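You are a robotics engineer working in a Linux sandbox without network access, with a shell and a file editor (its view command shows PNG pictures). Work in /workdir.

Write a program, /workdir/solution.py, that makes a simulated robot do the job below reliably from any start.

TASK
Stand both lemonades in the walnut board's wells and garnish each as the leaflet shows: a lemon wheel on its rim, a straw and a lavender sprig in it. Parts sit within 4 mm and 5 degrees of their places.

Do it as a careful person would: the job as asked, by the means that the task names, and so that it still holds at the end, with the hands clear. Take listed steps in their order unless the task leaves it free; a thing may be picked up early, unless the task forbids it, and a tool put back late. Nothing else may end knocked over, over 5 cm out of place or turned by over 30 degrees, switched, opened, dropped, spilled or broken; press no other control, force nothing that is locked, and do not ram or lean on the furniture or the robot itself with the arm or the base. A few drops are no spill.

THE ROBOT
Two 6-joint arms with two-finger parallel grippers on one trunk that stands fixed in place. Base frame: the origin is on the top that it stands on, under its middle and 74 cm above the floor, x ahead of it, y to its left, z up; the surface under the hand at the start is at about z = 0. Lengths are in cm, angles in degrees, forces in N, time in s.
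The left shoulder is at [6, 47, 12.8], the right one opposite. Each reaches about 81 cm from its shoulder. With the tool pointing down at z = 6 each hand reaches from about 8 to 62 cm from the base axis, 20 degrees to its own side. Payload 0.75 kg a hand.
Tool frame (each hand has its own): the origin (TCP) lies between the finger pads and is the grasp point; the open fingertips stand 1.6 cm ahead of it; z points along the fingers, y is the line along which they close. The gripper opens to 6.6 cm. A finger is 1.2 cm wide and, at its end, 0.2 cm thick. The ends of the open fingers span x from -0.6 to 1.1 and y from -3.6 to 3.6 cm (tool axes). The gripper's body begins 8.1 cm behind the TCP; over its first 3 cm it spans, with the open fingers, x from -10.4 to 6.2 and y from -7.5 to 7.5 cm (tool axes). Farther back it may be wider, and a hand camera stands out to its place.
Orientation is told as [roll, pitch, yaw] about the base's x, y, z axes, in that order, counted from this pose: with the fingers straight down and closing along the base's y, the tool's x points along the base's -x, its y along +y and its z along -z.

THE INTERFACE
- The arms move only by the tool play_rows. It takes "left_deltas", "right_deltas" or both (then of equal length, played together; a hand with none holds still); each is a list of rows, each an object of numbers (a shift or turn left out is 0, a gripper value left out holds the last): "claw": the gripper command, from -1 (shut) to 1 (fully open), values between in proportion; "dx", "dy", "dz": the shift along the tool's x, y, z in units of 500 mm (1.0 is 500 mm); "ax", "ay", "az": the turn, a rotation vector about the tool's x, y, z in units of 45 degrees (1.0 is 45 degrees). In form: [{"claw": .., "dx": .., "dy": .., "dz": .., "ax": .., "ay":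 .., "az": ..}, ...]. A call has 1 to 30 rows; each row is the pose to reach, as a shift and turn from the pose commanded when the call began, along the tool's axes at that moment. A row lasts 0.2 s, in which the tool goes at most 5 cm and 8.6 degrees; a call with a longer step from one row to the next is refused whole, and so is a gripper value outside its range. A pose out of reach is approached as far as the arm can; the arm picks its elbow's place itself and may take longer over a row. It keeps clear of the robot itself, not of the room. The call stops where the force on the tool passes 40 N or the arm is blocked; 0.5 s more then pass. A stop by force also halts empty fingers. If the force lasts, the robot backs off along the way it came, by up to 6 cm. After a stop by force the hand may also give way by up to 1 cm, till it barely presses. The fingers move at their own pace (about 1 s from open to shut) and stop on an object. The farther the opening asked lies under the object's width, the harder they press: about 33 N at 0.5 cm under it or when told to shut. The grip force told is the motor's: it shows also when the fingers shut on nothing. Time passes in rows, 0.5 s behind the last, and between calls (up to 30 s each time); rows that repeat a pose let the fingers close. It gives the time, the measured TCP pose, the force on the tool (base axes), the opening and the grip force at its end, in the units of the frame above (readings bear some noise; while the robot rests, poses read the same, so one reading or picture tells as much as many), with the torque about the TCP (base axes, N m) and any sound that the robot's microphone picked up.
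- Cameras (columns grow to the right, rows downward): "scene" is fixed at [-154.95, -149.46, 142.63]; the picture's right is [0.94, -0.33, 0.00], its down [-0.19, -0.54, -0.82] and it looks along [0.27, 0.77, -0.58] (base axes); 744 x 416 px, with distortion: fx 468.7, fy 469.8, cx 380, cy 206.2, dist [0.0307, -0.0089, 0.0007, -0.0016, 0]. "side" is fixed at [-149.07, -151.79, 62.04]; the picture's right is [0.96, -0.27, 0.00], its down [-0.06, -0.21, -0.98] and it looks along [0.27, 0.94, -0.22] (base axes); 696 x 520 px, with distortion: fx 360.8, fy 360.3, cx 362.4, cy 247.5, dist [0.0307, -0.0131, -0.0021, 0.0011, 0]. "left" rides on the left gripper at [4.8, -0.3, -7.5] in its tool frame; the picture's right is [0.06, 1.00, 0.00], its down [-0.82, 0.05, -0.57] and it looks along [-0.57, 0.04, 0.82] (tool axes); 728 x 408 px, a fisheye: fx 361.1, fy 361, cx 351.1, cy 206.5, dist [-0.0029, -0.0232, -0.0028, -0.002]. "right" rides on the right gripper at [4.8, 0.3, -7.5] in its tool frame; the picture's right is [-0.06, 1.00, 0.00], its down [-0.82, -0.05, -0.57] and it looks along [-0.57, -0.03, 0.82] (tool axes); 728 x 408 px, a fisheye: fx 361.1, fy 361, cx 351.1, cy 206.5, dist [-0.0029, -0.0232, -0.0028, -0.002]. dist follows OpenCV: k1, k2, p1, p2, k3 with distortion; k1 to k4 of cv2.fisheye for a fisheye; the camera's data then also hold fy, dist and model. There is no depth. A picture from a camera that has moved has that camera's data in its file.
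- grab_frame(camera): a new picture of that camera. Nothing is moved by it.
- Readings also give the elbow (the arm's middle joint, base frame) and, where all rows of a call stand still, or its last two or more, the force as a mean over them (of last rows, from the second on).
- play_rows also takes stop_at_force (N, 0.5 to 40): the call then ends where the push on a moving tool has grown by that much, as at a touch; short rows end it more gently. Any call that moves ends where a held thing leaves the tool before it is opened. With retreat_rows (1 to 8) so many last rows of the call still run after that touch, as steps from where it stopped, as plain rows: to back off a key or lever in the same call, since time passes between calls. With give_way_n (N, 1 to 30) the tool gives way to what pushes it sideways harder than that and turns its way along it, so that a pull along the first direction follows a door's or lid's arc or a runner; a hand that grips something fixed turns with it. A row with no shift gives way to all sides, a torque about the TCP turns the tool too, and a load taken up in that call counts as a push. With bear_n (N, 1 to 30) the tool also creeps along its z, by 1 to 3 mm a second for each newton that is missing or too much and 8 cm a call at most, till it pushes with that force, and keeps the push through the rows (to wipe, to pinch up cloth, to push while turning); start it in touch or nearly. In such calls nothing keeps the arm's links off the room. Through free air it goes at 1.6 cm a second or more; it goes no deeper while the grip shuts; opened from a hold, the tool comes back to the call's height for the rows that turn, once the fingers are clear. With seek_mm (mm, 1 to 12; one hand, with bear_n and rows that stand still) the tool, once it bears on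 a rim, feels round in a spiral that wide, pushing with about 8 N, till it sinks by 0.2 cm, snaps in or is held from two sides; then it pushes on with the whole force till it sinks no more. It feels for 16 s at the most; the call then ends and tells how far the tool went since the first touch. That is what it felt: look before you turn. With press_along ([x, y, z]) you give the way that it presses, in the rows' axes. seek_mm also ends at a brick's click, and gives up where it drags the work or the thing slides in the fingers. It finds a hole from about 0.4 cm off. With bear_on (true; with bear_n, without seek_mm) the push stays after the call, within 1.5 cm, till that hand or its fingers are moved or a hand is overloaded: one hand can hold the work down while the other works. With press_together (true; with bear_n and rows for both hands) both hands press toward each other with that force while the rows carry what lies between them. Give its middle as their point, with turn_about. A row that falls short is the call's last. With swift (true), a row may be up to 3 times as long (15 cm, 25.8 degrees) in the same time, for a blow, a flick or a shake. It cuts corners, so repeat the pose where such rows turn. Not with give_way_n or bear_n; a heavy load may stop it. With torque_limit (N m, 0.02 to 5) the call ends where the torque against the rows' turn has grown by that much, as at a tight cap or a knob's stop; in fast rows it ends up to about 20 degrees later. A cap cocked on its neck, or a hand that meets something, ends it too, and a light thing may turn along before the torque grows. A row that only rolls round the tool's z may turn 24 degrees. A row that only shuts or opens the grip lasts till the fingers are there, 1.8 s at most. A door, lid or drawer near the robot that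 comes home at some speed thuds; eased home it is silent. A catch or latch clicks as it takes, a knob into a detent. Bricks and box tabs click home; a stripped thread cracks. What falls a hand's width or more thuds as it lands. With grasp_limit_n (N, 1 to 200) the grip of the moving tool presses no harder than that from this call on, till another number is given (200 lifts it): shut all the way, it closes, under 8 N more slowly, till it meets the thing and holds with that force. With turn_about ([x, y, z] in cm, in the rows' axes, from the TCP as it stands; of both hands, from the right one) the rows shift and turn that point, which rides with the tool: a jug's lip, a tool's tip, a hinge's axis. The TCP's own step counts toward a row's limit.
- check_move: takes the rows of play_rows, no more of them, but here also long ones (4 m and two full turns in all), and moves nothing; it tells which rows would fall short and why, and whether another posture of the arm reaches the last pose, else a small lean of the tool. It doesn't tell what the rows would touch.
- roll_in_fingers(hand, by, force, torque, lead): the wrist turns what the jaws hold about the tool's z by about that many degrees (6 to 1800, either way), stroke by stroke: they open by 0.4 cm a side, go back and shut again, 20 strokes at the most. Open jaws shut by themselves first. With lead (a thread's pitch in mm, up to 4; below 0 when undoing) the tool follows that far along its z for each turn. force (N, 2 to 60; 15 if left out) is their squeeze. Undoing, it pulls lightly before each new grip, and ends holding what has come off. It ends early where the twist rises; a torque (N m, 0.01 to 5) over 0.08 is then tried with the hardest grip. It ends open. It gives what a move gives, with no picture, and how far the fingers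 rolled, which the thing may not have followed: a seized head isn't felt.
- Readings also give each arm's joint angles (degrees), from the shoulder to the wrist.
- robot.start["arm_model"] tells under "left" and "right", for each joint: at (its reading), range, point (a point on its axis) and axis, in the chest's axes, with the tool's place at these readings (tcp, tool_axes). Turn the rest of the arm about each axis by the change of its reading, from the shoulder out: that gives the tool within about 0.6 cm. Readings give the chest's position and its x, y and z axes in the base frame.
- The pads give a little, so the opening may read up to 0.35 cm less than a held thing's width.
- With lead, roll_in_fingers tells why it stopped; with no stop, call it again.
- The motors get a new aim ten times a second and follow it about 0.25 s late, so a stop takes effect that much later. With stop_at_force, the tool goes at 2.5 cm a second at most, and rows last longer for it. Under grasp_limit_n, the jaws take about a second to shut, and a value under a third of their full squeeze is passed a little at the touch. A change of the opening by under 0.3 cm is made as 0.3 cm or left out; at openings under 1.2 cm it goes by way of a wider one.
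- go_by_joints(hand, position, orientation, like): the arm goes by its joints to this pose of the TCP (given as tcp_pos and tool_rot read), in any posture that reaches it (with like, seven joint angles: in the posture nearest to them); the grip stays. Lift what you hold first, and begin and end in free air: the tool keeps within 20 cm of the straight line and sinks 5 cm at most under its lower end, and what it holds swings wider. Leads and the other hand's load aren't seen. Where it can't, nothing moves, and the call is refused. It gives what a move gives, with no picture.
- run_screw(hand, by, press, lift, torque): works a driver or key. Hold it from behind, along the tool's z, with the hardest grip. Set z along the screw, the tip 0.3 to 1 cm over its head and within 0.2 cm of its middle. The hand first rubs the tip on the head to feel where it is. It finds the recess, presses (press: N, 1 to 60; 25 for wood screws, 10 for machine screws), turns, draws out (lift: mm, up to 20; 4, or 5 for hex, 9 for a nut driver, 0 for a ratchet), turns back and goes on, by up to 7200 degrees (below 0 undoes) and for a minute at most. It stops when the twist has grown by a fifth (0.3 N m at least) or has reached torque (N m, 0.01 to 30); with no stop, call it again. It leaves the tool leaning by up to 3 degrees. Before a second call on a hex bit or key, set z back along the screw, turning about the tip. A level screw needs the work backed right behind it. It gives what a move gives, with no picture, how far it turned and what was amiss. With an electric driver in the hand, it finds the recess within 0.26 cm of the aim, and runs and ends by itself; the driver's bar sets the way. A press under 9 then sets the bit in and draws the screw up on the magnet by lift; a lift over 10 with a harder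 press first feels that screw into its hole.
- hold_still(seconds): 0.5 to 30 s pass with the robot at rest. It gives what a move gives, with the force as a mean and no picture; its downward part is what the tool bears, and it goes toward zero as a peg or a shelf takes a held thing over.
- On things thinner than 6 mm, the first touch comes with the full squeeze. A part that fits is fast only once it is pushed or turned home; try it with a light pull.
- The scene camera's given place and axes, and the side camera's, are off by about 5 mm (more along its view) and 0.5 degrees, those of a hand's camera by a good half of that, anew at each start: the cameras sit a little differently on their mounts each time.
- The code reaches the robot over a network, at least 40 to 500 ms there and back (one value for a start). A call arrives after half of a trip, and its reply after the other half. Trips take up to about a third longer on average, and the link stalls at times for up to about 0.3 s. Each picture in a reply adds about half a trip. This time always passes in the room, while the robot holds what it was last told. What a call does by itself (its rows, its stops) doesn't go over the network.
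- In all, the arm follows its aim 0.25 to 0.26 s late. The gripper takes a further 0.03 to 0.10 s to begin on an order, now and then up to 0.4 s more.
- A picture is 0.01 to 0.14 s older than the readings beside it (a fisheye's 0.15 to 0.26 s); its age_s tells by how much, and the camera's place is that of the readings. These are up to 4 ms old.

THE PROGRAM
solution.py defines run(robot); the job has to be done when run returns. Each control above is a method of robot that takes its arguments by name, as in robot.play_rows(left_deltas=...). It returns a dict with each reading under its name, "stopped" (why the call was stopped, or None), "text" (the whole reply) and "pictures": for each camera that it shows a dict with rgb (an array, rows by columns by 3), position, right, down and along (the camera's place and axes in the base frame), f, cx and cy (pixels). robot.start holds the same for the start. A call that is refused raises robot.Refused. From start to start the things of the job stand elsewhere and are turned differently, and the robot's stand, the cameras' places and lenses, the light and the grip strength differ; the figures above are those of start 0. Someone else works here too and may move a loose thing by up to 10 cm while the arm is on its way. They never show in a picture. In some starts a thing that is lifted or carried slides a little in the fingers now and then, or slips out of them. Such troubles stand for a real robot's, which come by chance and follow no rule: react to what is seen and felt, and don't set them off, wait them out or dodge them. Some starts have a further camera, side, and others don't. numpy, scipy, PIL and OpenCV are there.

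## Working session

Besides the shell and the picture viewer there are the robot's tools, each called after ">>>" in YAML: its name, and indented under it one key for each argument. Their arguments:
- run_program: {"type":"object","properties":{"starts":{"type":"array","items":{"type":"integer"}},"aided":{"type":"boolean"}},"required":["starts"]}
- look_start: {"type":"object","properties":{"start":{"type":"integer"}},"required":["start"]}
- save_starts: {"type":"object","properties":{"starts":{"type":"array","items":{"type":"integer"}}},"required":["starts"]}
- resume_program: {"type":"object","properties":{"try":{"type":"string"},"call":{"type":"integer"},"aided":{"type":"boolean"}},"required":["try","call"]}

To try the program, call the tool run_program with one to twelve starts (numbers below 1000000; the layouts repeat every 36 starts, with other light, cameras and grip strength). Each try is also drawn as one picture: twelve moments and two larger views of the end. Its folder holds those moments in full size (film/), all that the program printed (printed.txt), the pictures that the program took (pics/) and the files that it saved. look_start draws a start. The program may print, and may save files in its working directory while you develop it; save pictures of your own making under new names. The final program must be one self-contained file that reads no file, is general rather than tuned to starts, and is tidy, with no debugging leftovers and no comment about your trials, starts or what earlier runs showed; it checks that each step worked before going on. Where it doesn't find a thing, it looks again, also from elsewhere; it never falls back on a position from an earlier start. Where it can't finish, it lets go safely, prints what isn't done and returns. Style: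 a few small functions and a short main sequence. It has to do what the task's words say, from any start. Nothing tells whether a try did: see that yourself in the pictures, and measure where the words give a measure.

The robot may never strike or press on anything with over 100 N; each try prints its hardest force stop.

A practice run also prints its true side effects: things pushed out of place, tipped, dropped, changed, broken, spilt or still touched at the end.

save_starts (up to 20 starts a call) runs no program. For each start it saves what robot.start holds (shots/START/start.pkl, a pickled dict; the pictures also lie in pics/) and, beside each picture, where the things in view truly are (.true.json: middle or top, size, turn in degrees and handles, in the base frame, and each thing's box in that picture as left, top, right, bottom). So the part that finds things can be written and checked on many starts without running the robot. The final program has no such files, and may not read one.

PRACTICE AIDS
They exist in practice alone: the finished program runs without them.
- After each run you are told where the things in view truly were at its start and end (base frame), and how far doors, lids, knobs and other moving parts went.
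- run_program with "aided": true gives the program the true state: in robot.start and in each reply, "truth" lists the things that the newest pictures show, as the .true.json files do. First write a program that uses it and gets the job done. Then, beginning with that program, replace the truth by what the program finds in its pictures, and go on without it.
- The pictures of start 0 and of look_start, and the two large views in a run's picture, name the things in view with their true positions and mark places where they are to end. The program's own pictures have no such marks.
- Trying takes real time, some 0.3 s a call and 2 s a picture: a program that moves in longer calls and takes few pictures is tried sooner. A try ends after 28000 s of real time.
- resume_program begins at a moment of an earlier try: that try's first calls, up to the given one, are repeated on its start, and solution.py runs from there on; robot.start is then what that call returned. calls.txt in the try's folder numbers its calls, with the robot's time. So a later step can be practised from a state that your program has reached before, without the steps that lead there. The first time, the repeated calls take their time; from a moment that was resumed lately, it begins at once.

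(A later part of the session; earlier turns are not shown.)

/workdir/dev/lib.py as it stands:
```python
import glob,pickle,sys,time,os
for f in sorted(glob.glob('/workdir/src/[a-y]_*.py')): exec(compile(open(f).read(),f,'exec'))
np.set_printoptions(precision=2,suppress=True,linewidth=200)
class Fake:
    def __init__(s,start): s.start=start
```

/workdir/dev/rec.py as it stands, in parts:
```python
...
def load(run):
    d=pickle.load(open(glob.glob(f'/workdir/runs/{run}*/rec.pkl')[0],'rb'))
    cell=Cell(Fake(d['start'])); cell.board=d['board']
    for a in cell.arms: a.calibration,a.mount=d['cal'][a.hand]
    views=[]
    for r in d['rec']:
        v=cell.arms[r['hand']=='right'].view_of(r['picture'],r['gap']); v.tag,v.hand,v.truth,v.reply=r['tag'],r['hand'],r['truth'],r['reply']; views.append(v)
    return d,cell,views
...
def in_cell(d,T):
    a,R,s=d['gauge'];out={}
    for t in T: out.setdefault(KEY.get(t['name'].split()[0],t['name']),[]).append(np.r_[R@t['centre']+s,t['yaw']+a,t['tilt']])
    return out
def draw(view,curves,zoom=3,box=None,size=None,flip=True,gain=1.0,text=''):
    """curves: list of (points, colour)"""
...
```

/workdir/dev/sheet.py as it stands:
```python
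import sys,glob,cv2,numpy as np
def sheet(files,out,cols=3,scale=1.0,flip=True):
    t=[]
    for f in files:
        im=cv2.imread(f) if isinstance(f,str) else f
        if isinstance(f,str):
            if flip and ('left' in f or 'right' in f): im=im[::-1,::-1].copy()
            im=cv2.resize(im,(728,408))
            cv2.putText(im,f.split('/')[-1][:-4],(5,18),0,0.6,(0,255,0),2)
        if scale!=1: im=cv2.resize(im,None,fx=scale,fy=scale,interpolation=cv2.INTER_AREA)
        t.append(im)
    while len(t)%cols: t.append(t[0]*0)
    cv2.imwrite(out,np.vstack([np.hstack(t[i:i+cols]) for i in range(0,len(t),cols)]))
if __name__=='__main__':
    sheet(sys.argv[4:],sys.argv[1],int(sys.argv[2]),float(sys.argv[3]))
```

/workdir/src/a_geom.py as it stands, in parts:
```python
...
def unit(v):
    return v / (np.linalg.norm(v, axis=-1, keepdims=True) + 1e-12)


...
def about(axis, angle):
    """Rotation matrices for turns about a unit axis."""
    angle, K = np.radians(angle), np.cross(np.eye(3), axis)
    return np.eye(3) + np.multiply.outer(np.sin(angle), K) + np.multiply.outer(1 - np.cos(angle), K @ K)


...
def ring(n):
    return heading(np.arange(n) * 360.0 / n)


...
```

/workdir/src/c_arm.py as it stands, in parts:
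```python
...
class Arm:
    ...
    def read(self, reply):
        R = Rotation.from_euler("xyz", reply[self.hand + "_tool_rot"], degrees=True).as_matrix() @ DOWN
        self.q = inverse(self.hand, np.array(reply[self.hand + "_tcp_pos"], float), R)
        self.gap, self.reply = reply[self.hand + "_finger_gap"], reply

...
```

View /tmp/s.png

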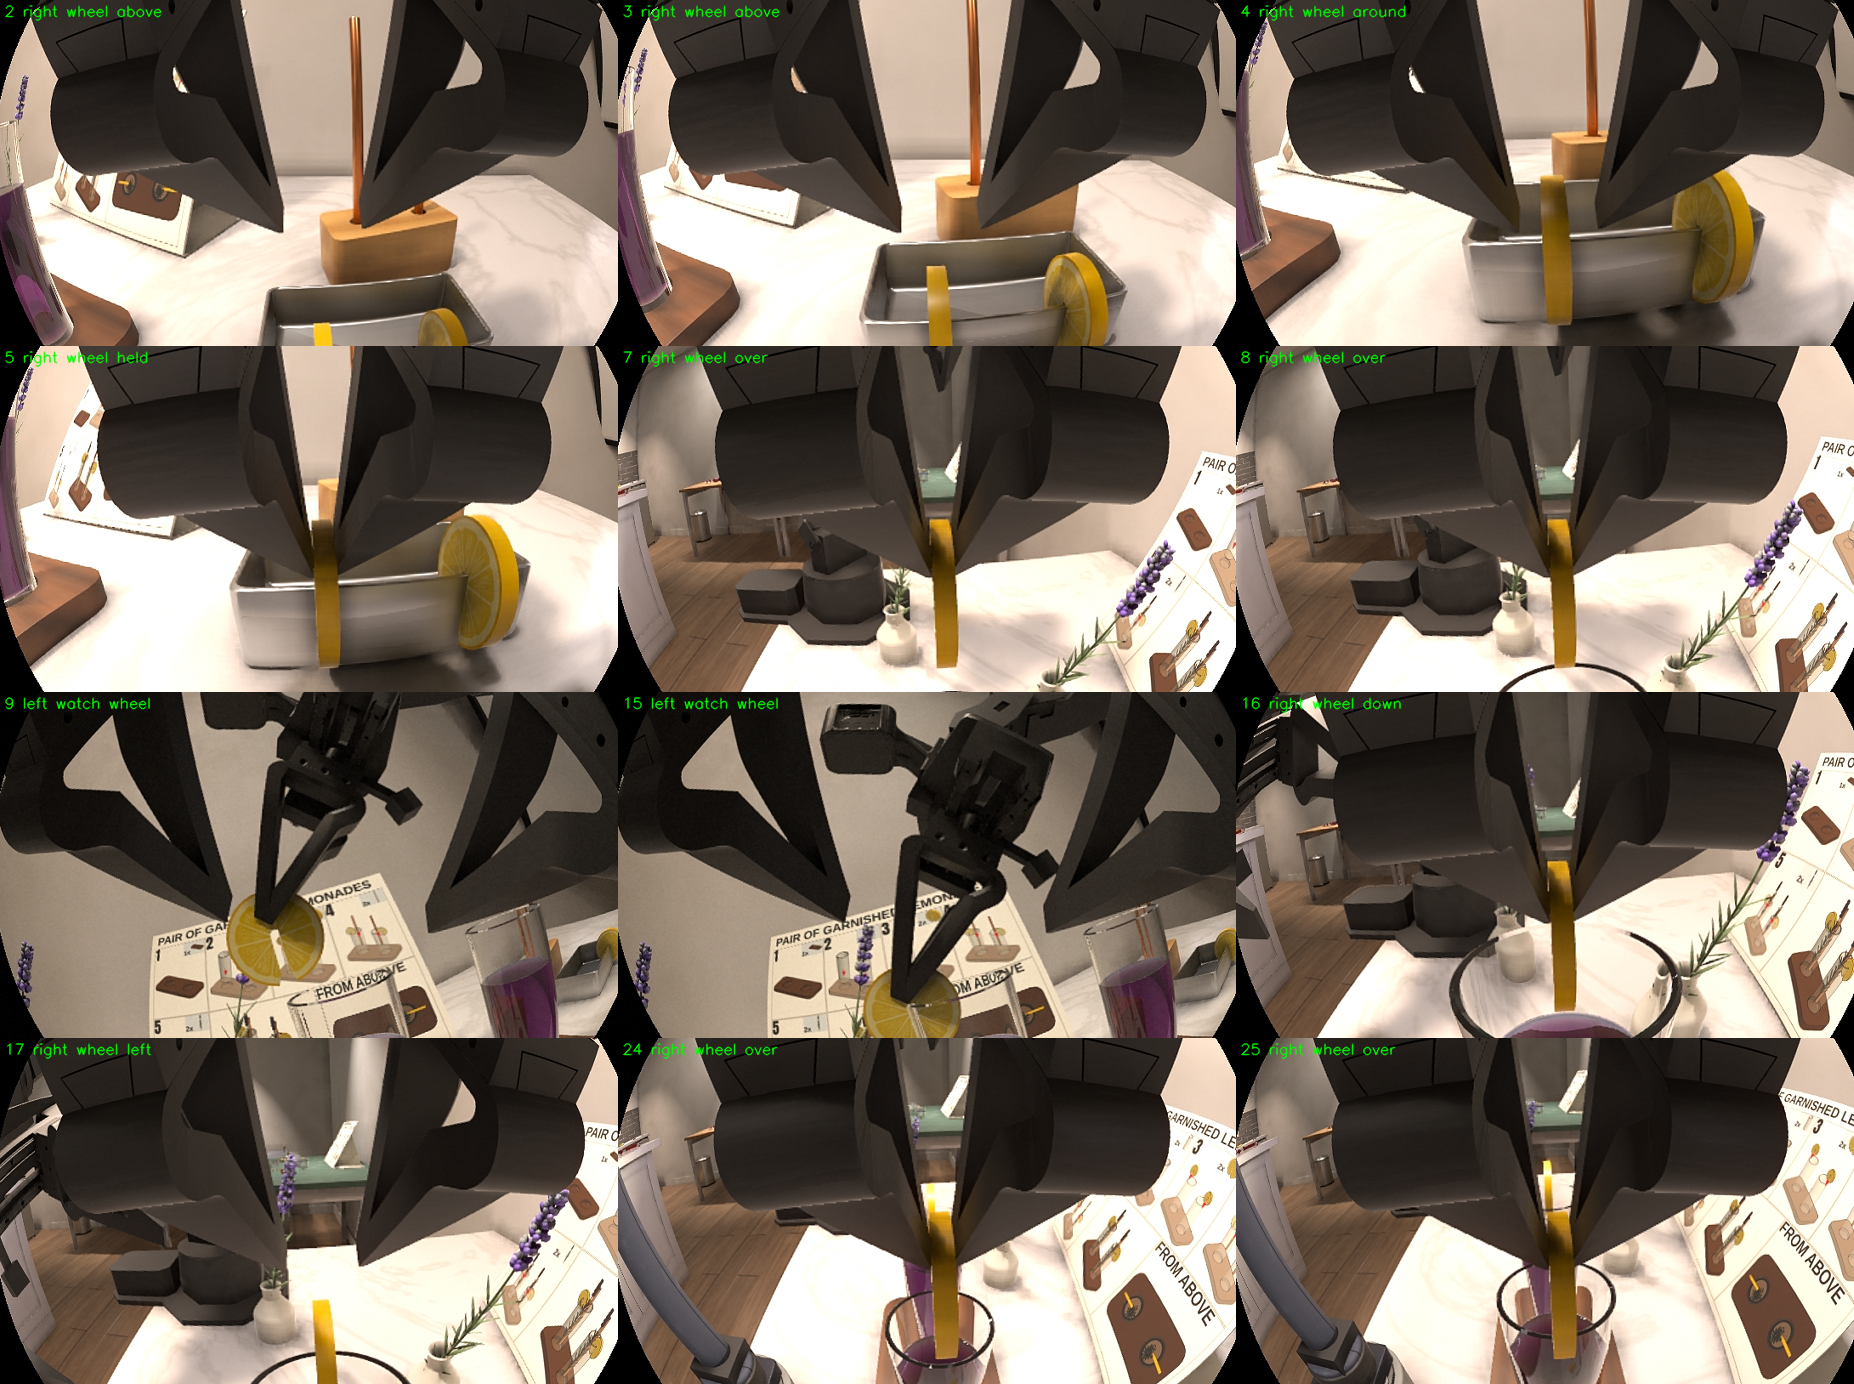

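```bash
cd /workdir && cat > /tmp/t.py <<'E'
exec(open('/workdir/dev/rec.py').read())
d,cell,V=load('010')
def full(i,s=0.85): return draw(V[i],[],s,box=(0,0,728,408),text=f'{i} {V[i].hand} {V[i].tag}')
def crop(i,k):
    w=in_cell(d,V[i].truth)['wheel'];w=[a for a in w if a[2]>10][k];R=about(Z,w[3])@about(X,90)
    return draw(V[i],[(w[:3]+2.5*ring(24)@R.T,(0,255,0))],3,size=(206.2,115.6),gain=1.5,text=str(i))[:346,:618]
ims=[crop(9,0),crop(26,-1),crop(35,-1)]+[full(i) for i in (36,38,41,58,60,63,65,68,79)]
sheet([cv2.resize(i,(618,346)) for i in ims],'/tmp/s.png',3)
E
python3 /tmp/t.py
```

```text
(no output)
```

View /tmp/s.png

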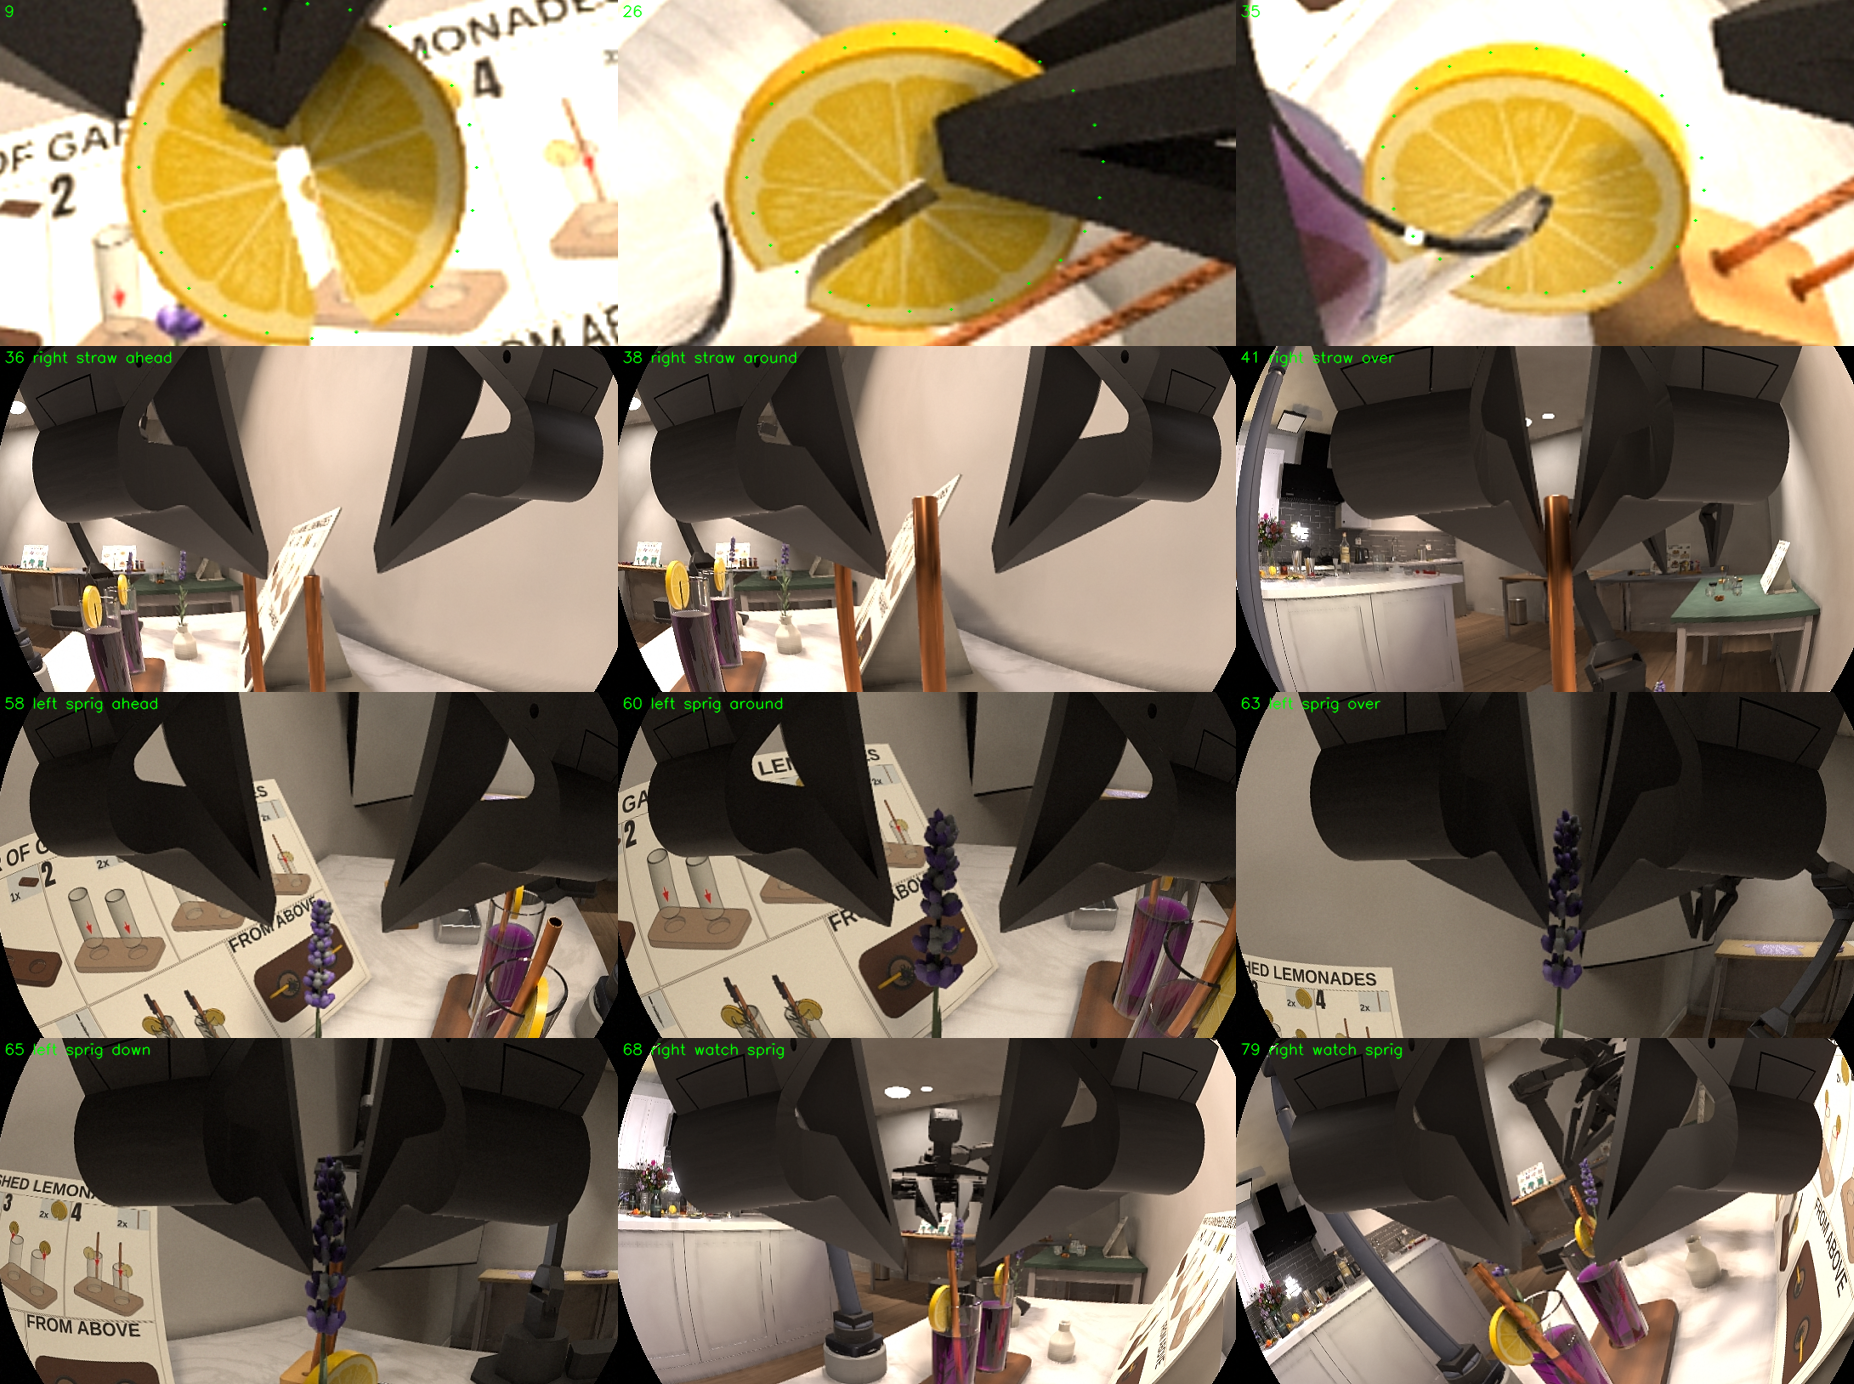

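```bash
cd /workdir && cat > /tmp/t.py <<'E'
exec(open('/workdir/dev/rec.py').read())
d,cell,V=load('010')
G=(0,255,0);ims=[]
def marks(foot,dr,eye,L):
    s=unit(np.cross(dr,eye-foot));return [(foot+np.arange(0,L+.1,1)[:,None]*dr+1.6*s,G),(foot+np.arange(0,L+.1,5)[:,None]*dr+2*s,(0,0,255))]
for i,k in((64,0),(75,1)):
    T=in_cell(d,V[i].truth);s=max(T['sprig'],key=lambda a:a[2]);print(s)
    ims.append(draw(V[i],marks(s[:3]-11.5*Z,Z,V[i].p,23),2.4,size=(190,330),gain=1.3))
for i in(8,16):
    T=in_cell(d,d['start']['truth']);s=T['sprig'][0];v=T['vase'][0];h=unit(np.r_[s[:2]-v[:2],0]);dr=np.cos(np.radians(s[4]))*Z+np.sin(np.radians(s[4]))*h
    print(s,v,s[:3]-11.5*dr)
    ims.append(draw(V[i],marks(s[:3]-11.5*dr,dr,V[i].p,23),2.4,size=(190,330),gain=1.))
sheet(ims,'/tmp/s.png',4)
import json
t=json.load(open(glob.glob('/workdir/shots/3/pics/*scene.true.json')[0]))
for e in (t if isinstance(t,list) else t['things']):
    if 'sprig' in e['name'] or 'straw' in e['name']: print(e)
E
python3 /tmp/t.py
```

```text
[ 17.11  -1.6   28.9  -79.3    0.  ]
[  17.97   10.79   28.8  -159.3     2.  ]
[ 29.21  18.54  11.2  -89.3   23.  ] [ 28.53  21.04   3.5  -88.3    0.  ] [28.02 22.87  0.61]
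[ 29.21  18.54  11.2  -89.3   23.  ] [ 28.53  21.04   3.5  -88.3    0.  ] [28.02 22.87  0.61]
{'name': 'copper straw', 'centre': [33.7, -22.4, 10.6], 'size': [0.8, 0.8, 20.0], 'yaw': -70.0, 'tilt': 0, 'foot_top_z': [0.6, 20.6], 'box': [169, 139, 180, 162]}
{'name': 'cut lavender sprig', 'centre': [29.3, 18.6, 11.2], 'size': [1.2, 1.2, 23.0], 'yaw': -89.0, 'tilt': 23, 'foot_top_z': [0.3, 22.0], 'box': [128, 174, 138, 205]}
{'name': 'copper straw', 'centre': [35.6, -27.7, 10.6], 'size': [0.8, 0.8, 20.0], 'yaw': -70.0, 'tilt': 0, 'foot_top_z': [0.6, 20.6], 'box': [172, 135, 183, 157]}
{'name': 'cut lavender sprig', 'centre': [15.7, 32.7, 11.2], 'size': [1.2, 1.2, 23.0], 'yaw': -91.0, 'tilt': 23, 'foot_top_z': [0.3, 22.1], 'box': [130, 193, 142, 224]}
{'name': 'bamboo straw holder', 'centre': [34.6, -25.0, 2.5], 'size': [11.0, 5.5, 5.0], 'yaw': -70.0, 'tilt': 0, 'foot_top_z': [0.0, 5.0], 'box': [174, 155, 190, 171]}
```

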